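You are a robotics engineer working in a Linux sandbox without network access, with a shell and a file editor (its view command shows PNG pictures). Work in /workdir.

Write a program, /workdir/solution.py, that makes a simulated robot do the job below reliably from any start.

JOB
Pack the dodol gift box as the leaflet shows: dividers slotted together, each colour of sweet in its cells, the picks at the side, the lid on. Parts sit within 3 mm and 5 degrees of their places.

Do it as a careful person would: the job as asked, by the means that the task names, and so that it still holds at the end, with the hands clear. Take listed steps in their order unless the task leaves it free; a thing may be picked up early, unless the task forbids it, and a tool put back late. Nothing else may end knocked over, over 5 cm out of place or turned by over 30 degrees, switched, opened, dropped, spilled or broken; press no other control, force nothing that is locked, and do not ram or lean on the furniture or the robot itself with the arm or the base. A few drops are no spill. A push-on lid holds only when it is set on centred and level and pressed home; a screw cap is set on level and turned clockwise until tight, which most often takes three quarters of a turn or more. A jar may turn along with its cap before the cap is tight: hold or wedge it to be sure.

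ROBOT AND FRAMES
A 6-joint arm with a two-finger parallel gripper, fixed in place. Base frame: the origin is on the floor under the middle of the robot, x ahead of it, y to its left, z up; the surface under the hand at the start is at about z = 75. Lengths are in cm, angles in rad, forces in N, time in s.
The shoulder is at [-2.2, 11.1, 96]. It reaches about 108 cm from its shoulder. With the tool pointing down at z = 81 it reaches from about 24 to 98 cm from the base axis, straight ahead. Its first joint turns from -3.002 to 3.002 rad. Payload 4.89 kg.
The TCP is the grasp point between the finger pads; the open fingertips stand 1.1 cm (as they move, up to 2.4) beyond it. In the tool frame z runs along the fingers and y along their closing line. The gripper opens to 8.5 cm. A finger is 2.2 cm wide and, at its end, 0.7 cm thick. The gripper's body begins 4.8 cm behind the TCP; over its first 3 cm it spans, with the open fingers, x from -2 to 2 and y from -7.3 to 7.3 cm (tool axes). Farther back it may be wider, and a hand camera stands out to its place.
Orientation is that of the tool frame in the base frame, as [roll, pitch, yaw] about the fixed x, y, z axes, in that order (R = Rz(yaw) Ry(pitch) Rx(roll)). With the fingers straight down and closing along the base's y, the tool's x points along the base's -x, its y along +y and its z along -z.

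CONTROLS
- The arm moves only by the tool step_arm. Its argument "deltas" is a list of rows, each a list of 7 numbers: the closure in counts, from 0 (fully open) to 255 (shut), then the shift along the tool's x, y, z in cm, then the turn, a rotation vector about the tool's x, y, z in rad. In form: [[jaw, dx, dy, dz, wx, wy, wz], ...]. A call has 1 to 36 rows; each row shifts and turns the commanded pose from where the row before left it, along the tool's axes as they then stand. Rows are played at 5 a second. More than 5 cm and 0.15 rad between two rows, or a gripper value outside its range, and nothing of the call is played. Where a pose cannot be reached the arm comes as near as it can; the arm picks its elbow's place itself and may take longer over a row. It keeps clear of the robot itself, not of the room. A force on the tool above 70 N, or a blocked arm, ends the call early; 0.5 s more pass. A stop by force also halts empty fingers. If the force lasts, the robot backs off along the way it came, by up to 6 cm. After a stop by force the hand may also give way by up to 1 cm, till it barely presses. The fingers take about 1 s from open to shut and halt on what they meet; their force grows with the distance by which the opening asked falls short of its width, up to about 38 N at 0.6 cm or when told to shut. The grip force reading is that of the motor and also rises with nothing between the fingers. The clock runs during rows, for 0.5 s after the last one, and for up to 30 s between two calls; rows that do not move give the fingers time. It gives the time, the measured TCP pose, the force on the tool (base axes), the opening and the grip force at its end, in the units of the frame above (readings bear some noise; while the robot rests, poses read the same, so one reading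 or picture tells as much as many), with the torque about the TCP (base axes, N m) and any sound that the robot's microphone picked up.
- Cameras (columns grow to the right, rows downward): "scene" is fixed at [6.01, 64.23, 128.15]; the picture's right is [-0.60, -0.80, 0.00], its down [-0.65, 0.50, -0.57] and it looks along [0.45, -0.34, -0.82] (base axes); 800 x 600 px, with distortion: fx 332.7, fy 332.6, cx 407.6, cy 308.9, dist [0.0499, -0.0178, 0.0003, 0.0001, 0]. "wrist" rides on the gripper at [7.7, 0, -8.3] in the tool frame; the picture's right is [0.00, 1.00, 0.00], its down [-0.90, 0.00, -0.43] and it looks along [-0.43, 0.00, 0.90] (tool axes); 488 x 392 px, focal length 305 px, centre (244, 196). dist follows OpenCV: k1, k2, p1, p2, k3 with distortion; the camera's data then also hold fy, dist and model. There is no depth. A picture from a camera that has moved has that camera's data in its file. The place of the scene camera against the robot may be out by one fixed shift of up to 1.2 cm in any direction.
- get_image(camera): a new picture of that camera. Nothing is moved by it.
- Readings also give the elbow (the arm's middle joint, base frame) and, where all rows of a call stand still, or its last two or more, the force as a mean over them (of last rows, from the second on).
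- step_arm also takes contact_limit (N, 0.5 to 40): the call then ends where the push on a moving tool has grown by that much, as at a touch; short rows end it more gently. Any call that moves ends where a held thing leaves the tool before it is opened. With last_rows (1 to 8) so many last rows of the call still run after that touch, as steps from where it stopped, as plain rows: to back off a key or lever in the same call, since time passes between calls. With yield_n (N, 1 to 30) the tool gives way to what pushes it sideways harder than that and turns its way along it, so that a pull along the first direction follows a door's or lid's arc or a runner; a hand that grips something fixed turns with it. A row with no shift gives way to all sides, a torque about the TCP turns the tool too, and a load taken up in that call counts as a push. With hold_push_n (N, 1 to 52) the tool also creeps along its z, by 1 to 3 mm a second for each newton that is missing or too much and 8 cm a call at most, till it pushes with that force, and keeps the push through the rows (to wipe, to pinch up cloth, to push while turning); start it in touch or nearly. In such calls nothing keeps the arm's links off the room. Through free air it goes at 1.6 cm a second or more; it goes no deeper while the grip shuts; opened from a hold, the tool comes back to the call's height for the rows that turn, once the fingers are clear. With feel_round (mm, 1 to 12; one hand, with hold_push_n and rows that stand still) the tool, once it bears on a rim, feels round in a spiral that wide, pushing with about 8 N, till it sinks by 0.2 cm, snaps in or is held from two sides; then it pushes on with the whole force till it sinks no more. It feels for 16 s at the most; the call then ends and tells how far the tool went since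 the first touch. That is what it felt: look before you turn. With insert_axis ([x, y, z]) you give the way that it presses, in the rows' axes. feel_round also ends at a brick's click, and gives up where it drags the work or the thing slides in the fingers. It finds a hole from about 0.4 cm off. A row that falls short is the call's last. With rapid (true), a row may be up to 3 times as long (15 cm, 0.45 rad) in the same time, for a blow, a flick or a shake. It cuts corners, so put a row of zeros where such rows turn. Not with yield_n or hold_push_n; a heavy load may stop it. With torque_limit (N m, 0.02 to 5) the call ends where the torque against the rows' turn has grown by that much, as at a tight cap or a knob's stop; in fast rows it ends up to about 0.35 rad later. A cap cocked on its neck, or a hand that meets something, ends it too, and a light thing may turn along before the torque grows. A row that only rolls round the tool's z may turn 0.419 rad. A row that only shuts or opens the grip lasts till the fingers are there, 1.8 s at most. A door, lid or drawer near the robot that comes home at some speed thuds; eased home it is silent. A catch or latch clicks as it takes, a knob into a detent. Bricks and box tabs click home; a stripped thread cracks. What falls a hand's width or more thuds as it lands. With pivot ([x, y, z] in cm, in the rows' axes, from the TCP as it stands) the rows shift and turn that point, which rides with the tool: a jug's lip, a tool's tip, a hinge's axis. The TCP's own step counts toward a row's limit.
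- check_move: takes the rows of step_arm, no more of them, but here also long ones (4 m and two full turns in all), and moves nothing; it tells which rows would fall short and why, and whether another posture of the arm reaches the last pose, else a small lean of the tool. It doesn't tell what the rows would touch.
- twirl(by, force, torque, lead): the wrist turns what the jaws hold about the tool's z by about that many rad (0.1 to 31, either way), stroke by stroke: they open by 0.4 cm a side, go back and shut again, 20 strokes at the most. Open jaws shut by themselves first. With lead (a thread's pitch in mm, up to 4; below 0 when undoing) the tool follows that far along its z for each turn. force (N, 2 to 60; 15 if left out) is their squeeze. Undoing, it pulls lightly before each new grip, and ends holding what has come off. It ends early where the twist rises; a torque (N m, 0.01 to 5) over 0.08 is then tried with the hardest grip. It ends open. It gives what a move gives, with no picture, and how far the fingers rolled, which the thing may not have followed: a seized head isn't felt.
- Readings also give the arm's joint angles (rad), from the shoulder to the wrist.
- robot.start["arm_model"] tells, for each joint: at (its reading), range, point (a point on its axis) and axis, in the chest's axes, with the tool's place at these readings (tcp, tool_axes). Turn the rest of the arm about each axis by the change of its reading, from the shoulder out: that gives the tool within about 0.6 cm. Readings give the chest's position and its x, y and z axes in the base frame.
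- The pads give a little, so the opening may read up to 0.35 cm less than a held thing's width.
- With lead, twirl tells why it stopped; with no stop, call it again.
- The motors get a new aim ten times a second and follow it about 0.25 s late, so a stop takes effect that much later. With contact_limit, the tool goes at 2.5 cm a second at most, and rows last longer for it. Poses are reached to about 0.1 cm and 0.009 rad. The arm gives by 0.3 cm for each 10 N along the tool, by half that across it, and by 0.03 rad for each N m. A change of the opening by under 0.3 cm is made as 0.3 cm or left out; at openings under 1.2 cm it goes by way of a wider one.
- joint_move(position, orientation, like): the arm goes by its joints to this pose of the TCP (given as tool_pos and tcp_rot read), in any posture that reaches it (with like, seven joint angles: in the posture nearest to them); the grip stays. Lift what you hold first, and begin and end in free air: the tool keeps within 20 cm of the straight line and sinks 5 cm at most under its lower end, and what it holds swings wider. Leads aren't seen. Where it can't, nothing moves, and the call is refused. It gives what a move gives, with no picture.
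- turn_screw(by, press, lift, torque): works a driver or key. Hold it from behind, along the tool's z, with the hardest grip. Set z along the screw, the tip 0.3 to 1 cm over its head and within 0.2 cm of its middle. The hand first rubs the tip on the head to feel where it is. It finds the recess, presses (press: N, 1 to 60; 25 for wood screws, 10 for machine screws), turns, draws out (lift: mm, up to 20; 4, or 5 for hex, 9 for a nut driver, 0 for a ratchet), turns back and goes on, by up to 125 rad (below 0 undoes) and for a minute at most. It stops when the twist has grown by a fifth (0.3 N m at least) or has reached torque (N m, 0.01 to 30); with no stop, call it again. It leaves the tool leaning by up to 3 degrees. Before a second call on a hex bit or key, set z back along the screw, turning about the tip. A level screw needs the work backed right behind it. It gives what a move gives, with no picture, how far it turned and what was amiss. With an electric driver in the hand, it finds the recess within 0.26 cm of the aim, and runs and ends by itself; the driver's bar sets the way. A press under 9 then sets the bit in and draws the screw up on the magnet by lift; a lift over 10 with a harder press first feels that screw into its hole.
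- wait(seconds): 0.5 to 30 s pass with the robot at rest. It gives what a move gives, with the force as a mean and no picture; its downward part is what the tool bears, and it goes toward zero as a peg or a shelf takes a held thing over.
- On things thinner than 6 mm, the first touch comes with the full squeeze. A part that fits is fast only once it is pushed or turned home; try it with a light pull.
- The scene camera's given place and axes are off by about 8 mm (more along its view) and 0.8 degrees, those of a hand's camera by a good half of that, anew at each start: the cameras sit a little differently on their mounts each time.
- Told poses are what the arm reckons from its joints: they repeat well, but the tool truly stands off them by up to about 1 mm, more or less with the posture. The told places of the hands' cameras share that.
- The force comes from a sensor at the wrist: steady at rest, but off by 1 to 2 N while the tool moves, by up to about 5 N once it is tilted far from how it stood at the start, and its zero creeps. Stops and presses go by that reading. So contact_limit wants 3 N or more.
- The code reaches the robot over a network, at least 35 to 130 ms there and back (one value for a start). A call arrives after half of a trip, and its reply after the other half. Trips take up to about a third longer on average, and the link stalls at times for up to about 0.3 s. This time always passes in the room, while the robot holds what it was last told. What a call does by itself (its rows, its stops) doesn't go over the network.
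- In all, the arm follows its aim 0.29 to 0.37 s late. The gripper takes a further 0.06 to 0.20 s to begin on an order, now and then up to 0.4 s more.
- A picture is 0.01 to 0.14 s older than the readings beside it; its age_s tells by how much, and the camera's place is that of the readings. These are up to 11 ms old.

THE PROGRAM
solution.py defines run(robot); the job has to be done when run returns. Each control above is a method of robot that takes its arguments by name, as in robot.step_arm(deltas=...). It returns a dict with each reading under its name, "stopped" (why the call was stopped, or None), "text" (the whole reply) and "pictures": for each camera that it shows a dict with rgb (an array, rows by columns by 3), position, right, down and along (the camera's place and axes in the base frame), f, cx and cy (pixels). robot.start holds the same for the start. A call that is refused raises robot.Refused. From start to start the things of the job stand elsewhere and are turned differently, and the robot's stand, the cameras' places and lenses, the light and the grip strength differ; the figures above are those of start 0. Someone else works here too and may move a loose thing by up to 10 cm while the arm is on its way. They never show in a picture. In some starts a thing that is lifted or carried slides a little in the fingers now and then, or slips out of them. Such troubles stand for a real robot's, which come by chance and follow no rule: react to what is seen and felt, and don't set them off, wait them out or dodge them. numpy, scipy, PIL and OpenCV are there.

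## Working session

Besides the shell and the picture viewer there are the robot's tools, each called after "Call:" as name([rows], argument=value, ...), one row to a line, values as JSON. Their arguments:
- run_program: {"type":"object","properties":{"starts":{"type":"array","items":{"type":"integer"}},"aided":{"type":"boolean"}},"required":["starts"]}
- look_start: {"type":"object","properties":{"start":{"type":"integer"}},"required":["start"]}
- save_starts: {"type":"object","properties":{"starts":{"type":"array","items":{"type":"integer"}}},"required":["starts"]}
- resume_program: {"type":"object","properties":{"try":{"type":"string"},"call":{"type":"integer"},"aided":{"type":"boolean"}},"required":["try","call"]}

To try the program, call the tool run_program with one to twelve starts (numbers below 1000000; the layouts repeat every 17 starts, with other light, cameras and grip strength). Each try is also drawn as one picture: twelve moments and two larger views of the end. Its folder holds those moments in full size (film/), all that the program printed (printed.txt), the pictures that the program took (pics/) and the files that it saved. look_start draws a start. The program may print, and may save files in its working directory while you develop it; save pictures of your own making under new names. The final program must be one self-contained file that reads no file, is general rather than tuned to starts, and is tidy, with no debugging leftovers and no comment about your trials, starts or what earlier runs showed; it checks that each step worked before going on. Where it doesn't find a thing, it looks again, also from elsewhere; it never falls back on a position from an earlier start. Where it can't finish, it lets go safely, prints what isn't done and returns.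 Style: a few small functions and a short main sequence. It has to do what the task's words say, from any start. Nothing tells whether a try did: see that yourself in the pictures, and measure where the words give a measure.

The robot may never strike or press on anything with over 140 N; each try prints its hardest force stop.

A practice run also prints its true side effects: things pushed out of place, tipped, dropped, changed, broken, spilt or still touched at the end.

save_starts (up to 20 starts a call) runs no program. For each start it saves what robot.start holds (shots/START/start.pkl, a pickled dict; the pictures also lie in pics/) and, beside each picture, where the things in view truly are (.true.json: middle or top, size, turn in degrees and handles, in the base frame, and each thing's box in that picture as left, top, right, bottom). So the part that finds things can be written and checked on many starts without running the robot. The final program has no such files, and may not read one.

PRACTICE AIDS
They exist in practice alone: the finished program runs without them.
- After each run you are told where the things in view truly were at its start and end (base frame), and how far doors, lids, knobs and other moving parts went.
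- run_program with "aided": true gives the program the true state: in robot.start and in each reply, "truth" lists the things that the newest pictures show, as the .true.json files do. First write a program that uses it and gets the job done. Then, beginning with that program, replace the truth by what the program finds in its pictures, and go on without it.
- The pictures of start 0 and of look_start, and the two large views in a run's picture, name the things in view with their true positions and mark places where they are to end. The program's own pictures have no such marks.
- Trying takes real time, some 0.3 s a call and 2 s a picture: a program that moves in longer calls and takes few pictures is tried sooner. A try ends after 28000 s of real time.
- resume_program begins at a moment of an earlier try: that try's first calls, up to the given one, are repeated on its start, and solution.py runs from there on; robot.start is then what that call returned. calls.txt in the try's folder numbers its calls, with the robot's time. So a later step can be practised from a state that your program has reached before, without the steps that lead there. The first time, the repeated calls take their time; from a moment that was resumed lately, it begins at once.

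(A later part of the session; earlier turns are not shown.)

```bash
cd /workdir && ls && wc -l src/* && cat mk.sh && cat src/a_geo.py src/d_arm.py src/e_plan.py
```

```text
dev
layouts.txt
log.txt
m0.png
m12.png
m6.png
mk.sh
pics
runs
shots
solution.py
src
src_v1
start0
v.png
v2.png
v3.png
   78 src/a_geo.py
  283 src/b_vision.py
  108 src/c_things.py
   98 src/d_arm.py
   76 src/e_plan.py
  188 src/f_bench.py
  159 src/g_take.py
  136 src/h_put.py
   70 src/i_job.py
 1196 total
#!/bin/sh
# ./mk.sh final | ./mk.sh [extra dev files...]
cd /workdir; if [ "$1" = final ]; then cat src/*.py > solution.py; else cat src/*.py dev/wrap.py "$@" > solution.py; fi; python3 -c "import solution" && wc -l solution.py
"""Pack the dodol gift box: dividers, sweets by colour, bamboo picks, lid.

Everything is found with the wrist camera. A thing is first spotted by a flat template
and then measured by fitting the outline of a 3D model to the edges in the pictures.
Poses are 4 x 4 matrices in the base frame, in cm. A thing's origin is the middle of its foot.
The hand's frame is the tool's frame turned over: z up, the camera on the side of -x.
"""
from copy import copy
from dataclasses import dataclass, replace
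from itertools import product

import cv2
import numpy as np
from numpy.linalg import inv, norm
from scipy.spatial import ConvexHull, KDTree
from scipy.spatial.transform import Rotation

TABLE = 75.0
UP = np.array([0.0, 0.0, 1.0])


# ---------------------------------------------------------------- poses

def pose(x=0.0, y=0.0, z=0.0, rx=0.0, ry=0.0, rz=0.0):
    """A shift and a rotation vector as a matrix."""
    m = np.eye(4)
    m[:3, :3], m[:3, 3] = Rotation.from_rotvec([rx, ry, rz]).as_matrix(), (x, y, z)
    return m


def twist(m):
    """The six numbers of a pose."""
    return np.r_[m[:3, 3], Rotation.from_matrix(m[:3, :3]).as_rotvec()]


def moved(m, points):
    return points @ m[:3, :3].T + m[:3, 3]


def about(height, **turn):
    """A turn about a point at some height."""
    return pose(z=height) @ pose(**turn) @ pose(z=-height)


def raised(m, height):
    return pose(z=height) @ m


def wrap(angle, period=2 * np.pi):
    return (angle + period / 2) % period - period / 2


def yaw_of(m):
    return np.arctan2(m[1, 0], m[0, 0])


def tilt_of(m):
    return np.arccos(np.clip(m[2, 2], -1, 1))


def apart(a, b):
    return norm(a[:2, 3] - b[:2, 3])


def bearing(m):
    """The direction in which a place lies from the robot."""
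    return np.arctan2(m[1, 3], m[0, 3])


def swing(m):
    """How far a pose is turned from facing away from the robot."""
    return wrap(yaw_of(m) - bearing(m))


def facing_out(m):
    """A level pose on the table, at the place of another, that faces away from the robot."""
    return pose(m[0, 3], m[1, 3], TABLE, rz=bearing(m))


# ---------------------------------------------------------------- the arm

FLIP = pose(ry=np.pi)       # from the hand's frame to the tool's, and back
OPEN = 8.5


class Mishap(Exception):
    """A step went wrong and has to be begun again."""


def path(start, goal, step, turn=0.045):
    """Hand poses up to a goal. While the hand turns it draws in, clear of the leaflet."""
    first, last = (np.r_[m[:3, 3], twist(pose(rz=-yaw_of(m)) @ m)[3:], bearing(m) + swing(m)] for m in (start, goal))
    way = last - first
    count = int(max(norm(way[:3]) / step, norm(way[3:]) / turn)) + 1
    bow = max(abs(way[6]) - 0.6, 0) * np.interp(max(first[0], last[0]), (50, 65), (0, 5))
    for t in np.arange(1, count + 1) / count:
        x, y, z, *lean, yaw = first + t * way
        yield pose(x - bow * np.sin(np.pi * t), y, z, rz=yaw) @ pose(0, 0, 0, *lean)


class Arm:
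    """Moves the hand to poses in the base frame and takes pictures."""

    def __init__(self, robot):
        self.robot, self.opening = robot, OPEN
        self.read(robot.start)
        self.camera = Camera(inv(told_pose(robot.start['pictures']['wrist'])) @ self.hand)

    def read(self, reply):
        tool = pose(*reply['tool_pos'])
        tool[:3, :3] = Rotation.from_euler('xyz', reply['tcp_rot']).as_matrix()
        self.hand, self.gap = tool @ FLIP, reply['finger_gap']
        self.holding = reply['grasp_force'] > 3 and self.gap > self.opening + 0.12

    def rows(self, poses):
        tools = [m @ FLIP for m in (self.hand, *poses)]
        return [[round(30 * (OPEN - self.opening)), *twist(inv(a) @ b).tolist()] for a, b in zip(tools, tools[1:])]

    def play(self, poses, **options):
        """Go through the poses; tells whether nothing stopped the hand."""
        poses = list(poses)
        for k in range(0, len(poses), 36):
            try:
                reply = self.robot.step_arm(deltas=self.rows(poses[k:k + 36]), **options)
            except self.robot.Refused:
                return False
            self.read(reply)
            if reply['stopped']:
                return False
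        return True

    def reaches(self, goal):
        rows = self.rows(path(self.hand, goal, 8, 0.2))
        return len(rows) <= 36 and 'every row is in reach' in self.robot.check_move(deltas=rows)['text']

    def first_in_reach(self, poses):
        for m in poses:
            if self.reaches(m):
                return m
        raise Mishap('it is out of reach')

    def go(self, goal):
        """Move through free air, gently if something is held."""
        if not self.play([*path(self.hand, goal, *((0.9, 0.045) if self.holding else (3, 0.09))), goal, goal]):
            raise Mishap('a move was stopped')

    def feel(self, goal, force=4.0):
        """Go slowly and stop at a touch; returns how far short of the goal the hand is."""
        self.play(path(self.hand, goal, 0.3, 0.025), contact_limit=force)
        return norm(goal[:3, 3] - self.hand[:3, 3])

    def settle(self, goal, off):
        """Come to a pose exactly. The joints stick in tiny moves, so it is neared from all sides in turn."""
        for k in range(8):
            aside = goal @ pose(0.25 * np.cos(2.4 * k), 0.25 * np.sin(2.4 * k), 0.1, rz=0.02 * (-1) ** k)
            if not self.play([*path(self.hand, aside, 0.9), aside, goal, goal]):
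                raise Mishap('a move was stopped')
            if off(self.hand) < 1:
                break

    def grip(self, opening):
        if opening != self.opening:
            self.opening = opening
            self.play([self.hand])

    def let_go(self, opening):
        """Open the fingers and draw them back."""
        self.grip(opening)
        self.play(path(self.hand, raised(self.hand @ pose(z=3), 0.01), 1))
        self.play(path(self.hand, raised(self.hand, 5), 3))

    def look(self):
        view = View(self.robot.get_image(camera='wrist')['pictures']['wrist'], self.gap, self.camera)
        self.hand = view.hand
        return view


# ---------------------------------------------------------------- the leaflet

@dataclass
class Pinch:
    """A way to take a thing that can't be taken as usual."""
    frames: list        # places on it where the fingers can close along y and come in along -z
    width: float        # its width between the fingers
    half: float         # half the height of what they touch
    ranges: tuple       # of pitch, roll, shift along x and y, depth and opening
    cost: float = 0.0


@dataclass
class Hold:
    """How a kind of thing is held and set in."""
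    openings: tuple     # to approach, to hold and to let go
    width: float        # its width between the fingers
    tips: float         # the height of the fingertips over its foot
    back: float         # the hand is so far off its middle, to show its near end to the camera
    turns: int          # the number of turns in which it looks the same
    slide: tuple        # how far it may have slid in the fingers
    play: tuple         # how exactly it is lined up, along and across it
    pinches: tuple = ()


@dataclass(eq=False)
class Step:
    kind: Kind
    hold: Hold
    place: np.ndarray               # in the frame of the box, whose x points to the side channel
    drop: float = 0.0               # it is let go so far over its seat
    fingers: np.ndarray = None      # how the fingers stand to it, if not square

    def grips(self):
        """The hand's two poses in the thing's frame."""
        hold, stand = self.hold, np.eye(4) if self.fingers is None else self.fingers
        return [stand @ pose(rz=turn) @ pose(-hold.back, 0, hold.tips + fingertip(hold.width)) for turn in (0, np.pi)]

    def alike(self, at):
        """The poses in which the thing looks the same."""
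        return [at @ pose(rz=2 * np.pi * k / self.hold.turns) for k in range(self.hold.turns)]


def along_bar(reach, height, quarters):
    """Places along a bar, from some of its four sides, with the hand either way round."""
    return [pose(x, 0, height, rx=k * np.pi / 2) @ pose(rz=turn)
            for x in range(-reach, reach + 1) for k in quarters for turn in (0, np.pi)]


FACES = Pinch(along_bar(6, 1, (0, 2)), 0.3, 1, ((-0.3, 0.3), (-0.75, 0.75), (0, 0), (0, 0), (0.6, 1.2), (1.3, 3.8)))
EDGES = Pinch(along_bar(6, 1, (1, 3)), 2, 0.15, ((-0.2, 0.2), (0, 0), (0, 0), (-0.3, 0.3), (0.4, 0.8), (2.4, 3.4)), 2)
SIDES = Pinch(along_bar(4, 0.8, range(4)), 1.6, 0.8, ((-0.3, 0.3), (-0.4, 0.4), (0, 0), (-0.3, 0.3), (0.3, 1), (2, 3.2)))
CUP = Pinch([pose(z=0.8, rz=k * np.pi / 24) for k in range(48)], 3.6, 0.8,
            ((-np.pi, np.pi), (-0.3, 0.3), (-0.6, 0.6), (-0.5, 0.5), (0.2, 1.2), (3.9, 5.2)))

BY_FACES = Hold((2, 0, 1.3), 0.3, 0.85, 0.8, 2, (0.3, 0.05, 0, 0, 0, 0.005), (0.05, 0.04), (FACES, EDGES))
BY_CUP = Hold((4.7, 3.3, 3.95), 3.8, 0.85, 0, 3, (0.3, 0.1, 0.3, 0.05, 0.15, 0.1), (0.06, 0.07), (CUP,))
BY_SIDES = Hold((3.5, 1.25, 2.15), 1.6, 1.0, 0, 2, (0.3, 0.1, 0.1, 0, 0.02, 0.01), (0.08, 0.08), (SIDES,))
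BY_TAB = Hold((2.8, 0, 2.8), 0.6, 2.6, 1.2, 2, (0.3, 0.1, 0.2, 0.01, 0.02, 0.01), (0.06, 0.07))
GRID, PITCH, FLOOR, RIM = -1.25, 5.715, 0.4, 4.0
CELLS = {'brown': ((-1, 1), (0, 0), (1, -1)), 'green': ((0, 1), (1, 0), (-1, -1)), 'purple': ((1, 1), (-1, 0), (0, -1))}


def sweet_step(colour, i, j):
    """The fingertips go down where the cell has no high wall; in a corner they stand aslant and stay over the dividers."""
    fingers = pose(rz=np.pi / 2) if i >= 0 else pose(rz=-j * np.pi / 4) @ pose(0.45 * abs(j))
    return Step(SWEETS[colour], BY_CUP, pose(GRID + i * PITCH, j * PITCH, FLOOR), 1.25 if i < 0 and j else 0.65, fingers)


STEPS = [*(Step(SLOTS_UP, BY_FACES, pose(GRID, s * PITCH / 2, FLOOR)) for s in (1, -1)),
         *(Step(SLOTS_DOWN, BY_FACES, pose(GRID + s * PITCH / 2, 0, FLOOR, rz=np.pi / 2)) for s in (1, -1)),
         *(sweet_step(colour, i, j) for colour, cells in CELLS.items() for i, j in cells),
         Step(PACKET, BY_SIDES, pose(8.575, 0, FLOOR, rz=np.pi / 2), 2.75),
         Step(LID, BY_TAB, pose(0, 0, 2.35))]
```

```bash
cd /workdir && cat src/f_bench.py
```

```text
# ---------------------------------------------------------------- finding things

LOOKOUTS = ((34, 52, 0), (34, 18, 0), (34, -16, 0), (60, -16, 0.15), (60, 18, 0.15), (58, 50, 0.2))
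COUNTS = {LID: 1, SLOTS_UP: 5, PACKET: 3, **{kind: 4 for kind in SWEETS.values()}}     # places worth keeping
LEANS = (0, 0.15, 0.3, 0.45, 0.6)


@dataclass(eq=False)
class Sighting:
    kind: Kind
    at: np.ndarray
    sure: float = 0.0
    fresh: bool = False     # the thing has just left the fingers here


def distinct(kind, fits, least):
    """The fits that are sure enough and aren't another one over again; the surest first."""
    kept = []
    for at, sure in sorted(fits, key=lambda f: -f[1]):
        if sure > least and all(KDTree(kind.points(other.at)).query(kind.points(at))[0].mean() > 0.9 for other in kept):
            kept.append(Sighting(kind, at, sure))
    return kept


def sightings(kind, views, count):
    """Where things of a kind seem to be, each from a single view."""
    fits = [measure(kind, rough, [view], 5) for view in views
            for rough in spot([view], kind, view.eye()[:2, 3] + 18 * view.hand[:2, 0], count)]
    return distinct(kind, fits, 0.15)[:count]


def box_in(views):
    """The box, which is not to be mistaken for its lid."""
    lids = [lid.at for lid in sightings(LID, views, 1) if lid.sure > 0.7]
    for box in sightings(BOX, views, 3):
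        if box.sure > 0.25 and all(apart(box.at, lid) > 9 for lid in lids):
            return box.at
    raise Mishap('the box is not to be seen')


class Bench:
    """What is known of the table."""

    def __init__(self, arm):
        self.arm, self.box, self.loose, self.packed = arm, None, [], []
        self.held = None                    # the pose of the thing in the hand
        self.bumps = np.zeros((0, 3))       # where the fingertips have met something
        self.random = np.random.default_rng()
        self.surveys, self.audited = 0, None

    def survey(self, kinds):
        """Look the whole table over, each time from other places."""
        arm, views = self.arm, []
        arm.grip(OPEN)
        shift, turn = ((0, 0), (6, 0.3), (3, -0.3))[self.surveys % 3]
        self.surveys += 1
        for x, y, lean in LOOKOUTS:
            arm.go(pose(x + shift, y, TABLE + 37, rz=turn) @ pose(ry=-lean))
            views.append(arm.look())
        if self.box is None:
            arm.camera.gain = white_balance(views)
            self.calibrate(box_in(views))
        views = [view.without(self.contents()) for view in views]
        for kind in kinds:
            self.loose = [e for e in self.loose if e.kind.name != kind.name]
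            self.loose += sightings(kind, views, COUNTS.get(kind, COUNTS[SLOTS_UP]))

    def calibrate(self, rough):
        """Learn how the camera sits on the hand, from four views of the box."""
        arm, views = self.arm, []
        for yaw, height, ahead in ((0, 19, 0), (-1.4, 17, 1), (1.4, 17, 1), (0.5, 24, 3)):
            arm.go(pose(*rough[:2, 3], TABLE + height, rz=yaw) @ pose(ahead))
            views.append(arm.look())
        box, _ = measure(BOX, rough, views[:1], 30)
        box, sure = fit(BOX.model, box, views, (2, 2, 0, 0, 0, 0.1), (25, 20, 12, 8, 4, 2, 2), (0.6,) * 3 + (0.015,) * 3)
        if sure < 0.6:
            arm.camera.mount = np.eye(4)
            raise Mishap('the box could not be measured')
        self.box = box

    def track_box(self, views):
        """Measure the box anew, since it is light and gets nudged; tells whether it is still about there."""
        box, sure = refit(BOX.model, self.box, views, (0.5, 0.5, 0, 0, 0, 0.03))
        if sure > 0.35:
            self.box = box
        return sure > 0.35

    def find_box(self):
        """Look from high up where the box has been moved to."""
        arm = self.arm
        arm.go(raised(arm.hand, 10))
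        arm.go(raised(facing_out(self.box), 30) @ pose(-6))
        box = box_in([arm.look()])
        self.box = min((box, box @ pose(rz=np.pi)), key=lambda m: abs(wrap(yaw_of(m) - yaw_of(self.box))))

    def contents(self, but=None):
        return [(step.kind, self.box @ step.place) for step in self.packed if step is not but]

    def obstacles(self):
        """Points on the edges of everything that is known."""
        things = [(BOX, self.box), *self.contents(), *((e.kind, e.at) for e in self.loose if e.sure > e.kind.sure)]
        return np.vstack([self.bumps, *(kind.points(at) for kind, at in things)])

    def in_box(self, at):
        return BOX.distance(self.box, at[:3, 3]) < 0.5

    def expect(self, kind, at):
        """Note where a thing has left the fingers."""
        self.held = None
        self.loose.append(Sighting(kind, at, fresh=True))

    def look_round(self, place, height):
        """Three views of a place; they also bring its neighbours up to date."""
        arm, views = self.arm, []
        arm.grip(OPEN)
        side = 0.8 if swing(arm.hand) > 0 else -0.8
        for turn, back in ((side, 1.5), (0, 5), (-side, 1.5)):
            arm.go(arm.first_in_reach(facing_out(place) @ pose(ry=-lean) @ pose(rz=turn) @ pose(-back, 0, height) for lean in LEANS))
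            views.append(arm.look())
        for e in self.loose:
            if apart(e.at, place) < NEAR and e.sure > e.kind.sure:
                at, e.sure = refit(e.kind.model, e.at, views, e.kind.freedom)
                e.at = at if e.sure > e.kind.sure else e.at
        return views

    def examine(self, lead, kind):
        """Search closely round a sighting; gives the things of its kind that are there, however they lie."""
        views = self.look_round(lead.at, kind.distant)
        if kind is not LID:
            if apart(lead.at, self.box) < 16 and not self.track_box(views) and self.in_box(lead.at):
                self.find_box()
            views = [view.without(self.contents()) for view in views]
        fits = [measure_anyhow(kind, rough, views) for rough in spot(views, kind, lead.at[:2, 3], 2 + 2 * (kind is not LID), True)]
        found = distinct(kind, [fit(kind.model, lead.at, views, kind.freedom, (8, 4, 2, 2)), *fits], kind.sure)
        self.loose = [e for e in self.loose if e.kind.name != kind.name or apart(e.at, lead.at) > NEAR - 2
                      and all(apart(e.at, f.at) > 2 for f in found)] + found
        return found, views

    def find(self, kind):
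        """The thing of a kind to go on with: one just let go or in the box, else the nearest; gives its pose and the views."""
        def for_other_step(e):
            return kind.name == 'divider' and not self.in_box(e.at) and e.at[2, 2] * (1 if e.kind is kind else -1) < -0.9

        for search in ('known places', 'whole table', 'any way up'):
            if search == 'whole table':
                self.survey([kind])
                self.loose.append(Sighting(kind, self.box))
            leads = [e for e in self.loose if e.kind.name == kind.name]
            for lead in sorted(leads, key=lambda e: (not e.fresh, for_other_step(e), e.sure < kind.sure, e.at[0, 3])):
                found, views = self.examine(lead, kind) if lead in self.loose else ([], None)
                found = [e for e in found if search == 'any way up' or not for_other_step(e)]
                if found:
                    thing = min(found, key=lambda e: (not self.in_box(e.at), apart(e.at, lead.at)))
                    self.loose.remove(thing)
                    return by_label(thing.at, views) if kind is PACKET else thing.at, views
        raise Mishap(f'no {kind.name} was found')

    def error(self, step, at):
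        """How far a thing is off its place, with 3 mm or 5 degrees counting as 1."""
        middle = pose(z=1.5)
        off = min((twist(inv(self.box @ step.place @ middle) @ m @ middle) for m in step.alike(at)), key=lambda t: norm(t[3:]))
        if step.kind is LID:    # it hides the box, but can't be down on it without being centred
            off[:2] /= 4
        return max(norm(off[:2]) / 0.3, abs(off[2]) / 0.45, abs(off[5]) / 0.087, norm(off[3:5]) / 0.12)

    def shows(self, step, views, margin=0.75):
        """Whether the views show the thing of a step in its place."""
        kind = TOP_EDGE if step.hold is BY_FACES else step.kind
        others = [] if kind is LID else self.contents(step)
        at, sure = measure(kind, self.box @ step.place, [view.without(others) for view in views], 6)
        return sure > kind.sure - 0.1 and self.error(step, at) < margin

    def check(self, steps, margin=0.75):
        """Look at things that should be in their places: those that are count as packed, the others are to be searched for."""
        for _ in range(2):
            place = self.box @ steps[0].place if len(steps) == 1 else self.box
            views = self.look_round(place, max(step.kind.distant for step in steps))
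            if LID in (step.kind for step in steps) or self.track_box(views):
                break
            self.find_box()
        self.bumps = self.bumps[:0]
        for step in steps:
            self.packed = [other for other in self.packed if other is not step]
            if self.shows(step, views, margin):
                self.packed.append(step)
            else:
                self.expect(step.kind, self.box @ step.place)
```

```bash
cd /workdir && cat src/g_take.py
```

```text
# ---------------------------------------------------------------- choosing a grip

CARRY = 5.5     # the height at which things are carried
# The hand's parts: from x, to x, height over the fingertips, thickness outside the opening, and how that grows upward.
PARTS = np.array([(-1.1, 1.1, 0, 0.62, 0), (-0.75, 0.75, 0.62, 1.28, 0.06), (-0.9, 0.9, 3.9, 3.1, 0.55),
                  (-2.2, 2.2, 7, 3, 0), (-4.5, 4.5, 10, 3.5, 0), (-10.5, 0, 8.5, 3, 0)]).T[..., None]


@dataclass
class Grip:
    hand: np.ndarray        # the hand's pose in the thing's frame
    held: np.ndarray        # the thing's pose in the hand, once the fingers have closed
    opening: float
    width: float
    pinch: Pinch = None     # none for the usual grip, in which it can be set into its place


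def clearance(hand, opening, width, points):
    """How far some points stay off a hand that comes in with an opening and closes to a width."""
    x, y, z = moved(inv(hand), points).T
    x0, x1, foot, thick, growth = PARTS
    out, up = abs(y) - opening / 2, z + fingertip(width) - foot
    sideways = np.maximum(np.maximum(width / 2 - abs(y), abs(y) - 7.4), out - thick - growth * up)
    return np.maximum(np.maximum(x0 - x, x - x1), np.maximum(sideways, -up)).min(initial=9)


def lowest(hand, opening):
    """The height of the hand's lowest point; all but the fingertips count as a little lower than they are."""
    x0, x1, foot, thick, _ = PARTS
    x, y, z = hand[2, :3]
    corners = np.minimum(x0 * x, x1 * x) - (opening / 2 + thick) * abs(y) + (foot - fingertip(opening)) * z
    return hand[2, 3] + (corners - 0.9 * (foot > 1)).min()


def wrist_reach(hand):
    return norm(moved(hand, 28 * UP)[:2] - (6, 0))


def awkward(hand):
    """The cost of a hand pose that leans, above all toward the leaflet, or is turned far round."""
    outward = max(moved(hand, 28 * UP)[0] - 70, 0) * max(hand[0, 2] - 0.2, 0)
    return tilt_of(hand) ** 2 + 0.15 * swing(hand) ** 2 + 10 * max(abs(swing(hand)) - 2.7, 0) + outward


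def righting(kind, held):
    """The lean of the hand that brings a held thing as near upright as can be; a long thing is kept level."""
    long = kind.half[0] > 2 * kind.half[1]
    x, _, z = held[:3, 0] * np.sign(held[0, 0]) if long else np.cross((0, 1, 0), held[:3, 2])
    pitch, most = pose(ry=np.clip(np.arctan2(z, x), -0.48, 1.08)), 0.98 if long else 0.1
    return pose(rx=np.clip(np.arctan2(*(pitch @ held)[1:3, 2]), -most, most)) @ pitch


def usual_grips(bench, step, at, points):
    """The grips in which a thing can be set straight into its place, the handiest first."""
    ways, hold = [], step.hold
    for turned, stand in product(step.alike(np.eye(4)), step.grips()):
        hand = at @ turned @ stand
        room = clearance(hand, hold.openings[0], hold.width, points)
        if room > 0.1 and tilt_of(hand) < 0.6:
            cost = awkward(hand) + awkward(bench.box @ step.place @ stand) + max(1 - room, 0)
            ways.append((cost, Grip(turned @ stand, inv(stand), hold.openings[0], hold.width)))
    return [grip for _, grip in sorted(ways, key=lambda way: way[0])]


def best_pinch(bench, kind, pinch, at, points, reach):
    """Search at random, then more finely, for the grip that has most room and rights the thing best."""
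    own = kind.points(at)
    floor = min(own[:, 2].min(), TABLE + 0.8) - 0.45

    def judge(k, values):
        pitch, roll, x, y, depth, opening = values
        far_edge = pinch.frames[k] @ pose(ry=pitch) @ pose(z=-pinch.half)
        square = pose(x, 0, pinch.half * (1 + abs(np.cos(pitch))) - depth + fingertip(pinch.width))
        grip = Grip(far_edge @ pose(y=y, rx=roll) @ square, inv(far_edge @ square), opening, pinch.width, pinch)
        hand = at @ grip.hand
        if tilt_of(hand) > 1.05:
            return 99, k, values, grip
        room = min(clearance(hand, opening, pinch.width, points), lowest(hand, opening) - floor)
        tight = np.array([room, clearance(hand, opening, opening, own)])
        cost = (np.maximum(0.45 - tight, 0) ** 2 @ (16, 10) + 2 * (pinch.ranges[4][1] - depth) ** 2 + roll ** 2 + x ** 2
                + 0.03 * far_edge[0, 3] ** 2 + awkward(hand) + 1.5 * tilt_of(righting(kind, grip.held) @ grip.held) + pinch.cost)
        return cost + 3 * max(wrist_reach(hand) - reach, 0), k, values, grip

    low, high = np.array(pinch.ranges).T
    tries = [judge(bench.random.integers(len(pinch.frames)), bench.random.uniform(low, high)) for _ in range(6000)]
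    for spread in (0.15, 0.08, 0.04):
        tries = sorted(tries, key=lambda t: t[0])[:30]
        tries += [judge(k, np.clip(bench.random.normal(values, spread * np.minimum(high - low, 1.5)), low, high))
                  for _, k, values, _ in tries for _ in range(20)]
    return min(tries, key=lambda t: t[0])[::3]


def choose_grip(bench, step, at):
    """The usual grip if there is room and reach for it, else the best other one."""
    arm, points = bench.arm, bench.obstacles()
    points = points[norm(points - at[:3, 3], axis=1) < 22]
    for grip in usual_grips(bench, step, at, points):
        if arm.reaches(at @ grip.hand):
            return grip
    reach = 91
    for _ in range(6 * bool(step.hold.pinches)):
        cost, grip = min((best_pinch(bench, step.kind, pinch, at, points, reach) for pinch in step.hold.pinches),
                         key=lambda way: way[0])
        if cost < 25 and arm.reaches(at @ grip.hand):
            return grip
        reach = min(reach, wrist_reach(at @ grip.hand)) - 2
    raise Mishap(f'the {step.kind.name} can not be reached')


# ---------------------------------------------------------------- picking

def in_hand(bench, step, view):
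    """Measure how the thing sits in the fingers."""
    if not bench.arm.holding:
        raise Mishap(f'the {step.kind.name} is not in the fingers')
    at, sure = refit(step.kind.model, view.hand @ bench.held, [view], step.hold.slide)
    if sure < 0.25:
        raise Mishap(f'the {step.kind.name} is not to be seen in the fingers')
    bench.held = inv(view.hand) @ at


def reach_in(bench, hand):
    """Bring the fingers in along their axis, well centred, up to a touch."""
    arm, near = bench.arm, hand @ pose(z=3)
    arm.go(hand @ pose(z=5))
    if arm.feel(near) < 0.5 and clearance(hand, arm.opening, arm.opening, bench.obstacles()) < 0.35:
        arm.settle(near, lambda m: norm((inv(near) @ m)[:2, 3]) / 0.05)
    if arm.feel(hand) > 0.45:
        tips = [(0, side * (arm.gap / 2 + 0.3), -fingertip(arm.gap)) for side in (1, -1)]
        bench.bumps = np.vstack([bench.bumps, moved(arm.hand, np.array(tips))])
        raise Mishap('the fingers met something')


def pick(bench, step, at, views, grip):
    """Take a thing and lift it."""
    arm, kind = bench.arm, step.kind
    arm.opening = grip.opening
    arm.go(at @ grip.hand @ pose(z=8))
    if not grip.pinch:
        view = arm.look()
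        at, _ = fit(kind.model, at, [*views, view], kind.freedom, (4, 2, 2))
        if fit(kind.model, at, [view], (0.05,) * 2 + (0,) * 4, (3,))[1] < 0.3:
            raise Mishap(f'the {kind.name} is no longer there')
    reach_in(bench, at @ grip.hand)
    arm.grip(max(grip.width - 0.5, 0) if grip.pinch else step.hold.openings[1])
    if not arm.holding or abs(arm.gap - grip.width) > 0.4:
        raise Mishap(f'the fingers missed the {kind.name}')
    bench.held = inv(arm.hand) @ at @ grip.hand @ grip.held
    lift(bench, kind, CARRY + 3 * bool(grip.pinch))
    if not grip.pinch:
        in_hand(bench, step, arm.look())


def lift(bench, kind, height):
    """Raise the held thing until all of it is at a height over the table."""
    arm = bench.arm
    arm.go(raised(arm.hand, max(TABLE + height - kind.points(arm.hand @ bench.held)[:, 2].min(), 0)))
```

```bash
cd /workdir && cat src/h_put.py src/i_job.py
```

```text
# ---------------------------------------------------------------- putting a thing aside

def lay(bench, kind, hands, opening):
    """Lower the held thing toward the first of some hand poses that is in reach, till it touches, and let go."""
    arm = bench.arm
    hand = arm.first_in_reach(hands)
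    arm.go(raised(hand, CARRY + 3))
    arm.go(raised(hand, 3))
    arm.feel(hand)
    arm.go(raised(arm.hand, 0.6 * abs(hand[2, 1])))     # room for the lower finger to open
    bench.expect(kind, arm.hand @ bench.held)
    arm.let_go(opening)


def stand_aside(bench, kind):
    """Put the held thing on the free part of the table, as upright as the hand can hold it."""
    lean = righting(kind, bench.held)
    own, others = kind.points(lean @ bench.held), KDTree(bench.obstacles()[:, :2])
    shape, nearest = np.vstack([own[::5], moved(lean, np.outer((5, 10, 15), UP))]), max(bench.box[0, 3] - 28, 36)
    spots = [facing_out(pose(nearest + x, bench.box[1, 3] + y)) @ pose(z=-own[:, 2].min() - 0.2, rz=turn)
             for x in (0, 4, 8) for y in range(-12, 25, 6) for turn in (0, np.pi / 2, -np.pi / 2)]
    spots.sort(key=lambda m: awkward(m) - min(others.query(moved(m, shape)[:, :2])[0].min(), 9))
    lay(bench, kind, (m @ lean for m in spots[:20]), bench.arm.gap + 1)


def lay_on_corner(bench, kind):
    """Lay a divider that is held by its edges across a corner of the box, where a finger can get under it."""
    ways = []
    for x, y, face in product((1, -1), repeat=3):
        inward = bench.box @ pose(6.05 * x, 4.8 * y, RIM, rz=np.arctan2(-y, -x))
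        at = inward @ pose(ry=np.pi / 2) @ pose(z=-1, rz=face * np.pi / 2)
        later = min(awkward(inward @ pose(ry=0.85) @ pose(rz=turn)) for turn in (np.pi / 2, -np.pi / 2))
        ways.append((awkward(at @ inv(bench.held)) + later + bench.random.uniform(0, 0.4), at @ inv(bench.held)))
    lay(bench, kind, [hand for _, hand in sorted(ways, key=lambda way: way[0]) if tilt_of(hand) < 1], 2.8)


# ---------------------------------------------------------------- setting a thing into its place

def over(bench, step, height, turn=np.eye(4)):
    """The hand's pose that has the held thing over its place, with its foot at a height over the table."""
    return raised(bench.box @ step.place @ turn, height - step.place[2, 3]) @ inv(bench.held)


def sight(bench, step):
    """Measure the held thing and the box under it in one picture; tells whether the box is there. The lid hides it."""
    view = bench.arm.look()
    in_hand(bench, step, view)
    return step.kind is LID or bench.track_box([view.without([(step.kind, view.hand @ bench.held)])])


def rock_down(bench, step, top):
    """Sink slowly, swaying and rocking, so that the leading edge of the foot dips into the gaps and draws them in line."""
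    poses, phase = [], bench.random.uniform(0, 2 * np.pi)
    for k, z in enumerate(np.arange(top, 1, -0.0125)):
        angle, strength = phase + k * np.pi / 8, min(k / 8, 1)
        roll = strength * np.interp(z, (1, 1.3, 1.9), (0, 0.12, 0.18)) * np.cos(angle)
        poses.append(over(bench, step, z, pose(0.12 * np.sin(k * np.pi / 11), 0.2 * strength * np.sin(angle), rx=-roll)))
    bench.arm.play(poses, contact_limit=11)


def slot_in(bench, step):
    """Take a divider past the rim aslant, turn it square between the walls and work it down between its ribs."""
    arm, aslant, top = bench.arm, pose(rz=0.27), 2.3 if step.kind is SLOTS_UP else 2.7
    arm.go(over(bench, step, RIM + 0.8, aslant))
    if arm.feel(over(bench, step, 3, aslant)) > 0.5:
        return False
    arm.feel(over(bench, step, 3))
    sight(bench, step)
    arm.feel(over(bench, step, top))
    rock_down(bench, step, top)
    return arm.holding and arm.feel(over(bench, step, FLOOR - 0.2), 6) < 0.75


def lower_in(bench, step):
    """Line a thing up exactly, just over the rim, and take it straight down."""
    arm, hold = bench.arm, step.hold

    def off(hand):
        x, y, z, _, _, turn = abs(twist(inv(over(bench, step, RIM + 0.5) @ bench.held) @ hand @ bench.held))
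        return max(x / hold.play[0], (y + turn * step.kind.half[0]) / hold.play[1], z / 0.3)

    for _ in range(3):
        arm.settle(over(bench, step, RIM + 0.5), off)
        sight(bench, step)
        if off(arm.hand) < 1.3:
            break
    return arm.feel(over(bench, step, step.place[2, 3] + step.drop)) < 0.6


def hook_on(bench, step):
    """Hook a corner of the lid over the box, draw the box into that corner, level the lid and press it home."""
    arm, aslant = bench.arm, pose(rx=-0.06, ry=0.06)
    arm.go(over(bench, step, CARRY + 0.5, pose(0.5, 0.5) @ aslant))
    for shift in (0.5, -0.45, -0.3):
        if arm.feel(over(bench, step, RIM + 0.45, pose(shift, shift) @ aslant), 6) > 0.3:
            return False
    bench.box = bench.box @ pose(-0.3, -0.3)
    return arm.feel(over(bench, step, RIM - 0.7), 6) < 0.4 and arm.feel(over(bench, step, step.place[2, 3] - 1), 10) < 1.4


def place(bench, step):
    """Set the held thing into its place and let go."""
    arm = bench.arm
    for _ in range(3):
        arm.go(over(bench, step, CARRY))
        if not sight(bench, step):
            bench.find_box()
        elif (hook_on if step.kind is LID else slot_in if step.hold is BY_FACES else lower_in)(bench, step):
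            bench.held = None
            arm.let_go(step.hold.openings[2])
            return bench.check([step])
        elif arm.holding:
            lift(bench, step.kind, CARRY)
        else:
            break
    raise Mishap(f'the {step.kind.name} did not go in')


def slide_sweet(bench, step, at, goal):
    """Shift and turn a sweet that stands in a cell: the fingers are set astride its peak and bear on it lightly."""
    arm, points = bench.arm, bench.obstacles()
    goal = min(step.alike(goal), key=lambda m: abs(wrap(yaw_of(m) - yaw_of(at))))
    grips = [m @ pose(0.2, 0, 1.97 + fingertip(1.2), rz=turn) for m in step.alike(np.eye(4)) for turn in (np.pi / 2, -np.pi / 2)]
    grip = min(grips, key=lambda g: sum(awkward(m @ g) - 8 * min(clearance(m @ g, 1.2, 1.2, points), 0.2) for m in (at, goal)))
    near = at @ grip @ pose(z=1)
    arm.opening = 1.2
    arm.go(near @ pose(z=4))
    arm.settle(near, lambda m: norm((inv(near) @ m)[:2, 3]) / 0.05)
    arm.feel(at @ grip)
    end = raised(goal @ grip, arm.hand[2, 3] - (goal @ grip)[2, 3])
    arm.play([*[arm.hand] * 6, *path(arm.hand, end, 0.1, 0.05), end, end], hold_push_n=3)
    bench.expect(step.kind, goal)
    arm.let_go(1.2)



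# ---------------------------------------------------------------- the job

def cell_under(bench, at):
    """The step in whose cell a sweet stands upright, if any."""
    for step in STEPS:
        seat = bench.box @ step.place
        if step.hold is BY_CUP and norm(at[:3, 3] - seat[:3, 3]) < 1.4 and at[2, 3] < seat[2, 3] + 0.4 and tilt_of(at) < 0.15:
            return step


def advance(bench, step):
    """Look at the thing of a step and do what brings it nearer to its place; once it is seen there, it counts as packed."""
    kind = step.kind
    at, views = bench.find(kind)
    for other in STEPS:
        if other.kind is kind and other not in bench.packed and apart(at, bench.box @ other.place) < 2 and bench.shows(other, views):
            return bench.packed.append(other)
    cell = cell_under(bench, at) if step.hold is BY_CUP else None
    if cell and (cell.kind is kind or apart(at, bench.box @ cell.place) > 0.2):
        return slide_sweet(bench, step, at, bench.box @ cell.place)
    bench.expect(kind, at)
    grip = choose_grip(bench, step, at)
    pick(bench, step, at, views, grip)
    bench.loose = [e for e in bench.loose if e.at is not at]
    if grip.pinch is EDGES:
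        lay_on_corner(bench, kind)
    elif grip.pinch or min(norm(twist(bench.held @ stand)[3:]) for stand in step.grips()) > 0.14:
        stand_aside(bench, kind)
    else:
        place(bench, step)


def recover(bench, step):
    """After a mishap: put down what is still held, or note where it has fallen, and get the hand clear."""
    arm = bench.arm
    if bench.held is not None and arm.holding:
        try:
            bench.audited = None
            lift(bench, step.kind, CARRY + 3)
            return stand_aside(bench, step.kind)
        except Mishap as mishap:
            print(f'While putting it aside: {mishap}.')
    if bench.held is not None:
        bench.expect(step.kind, arm.hand @ bench.held)
    arm.let_go(min(max(arm.opening, arm.gap + 0.3 * arm.holding, 1.3), OPEN))


def work_on(bench, step):
    """One round of work on the step that is due. Before the last two steps the box is looked over."""
    if bench.box is None:
        bench.survey(COUNTS)
    elif step.kind in (PACKET, LID) and bench.audited is not step:
        bench.check(bench.packed, 0.9)
        bench.audited = step
    else:
        advance(bench, step)


def run(robot):
    bench, rounds = Bench(Arm(robot)), dict.fromkeys(STEPS, 0)
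    while (due := [step for step in STEPS if step not in bench.packed]) and rounds[due[0]] < 16:
        rounds[due[0]] += 1
        try:
            work_on(bench, due[0])
        except Mishap as mishap:
            print(f'Trying again: {mishap}.')
            recover(bench, due[0])
    print('Not done: ' + ', '.join(step.kind.name for step in due) if due else 'The box is packed.')
    bench.arm.play(path(bench.arm.hand, pose(40, 15, TABLE + 30), 3))
```

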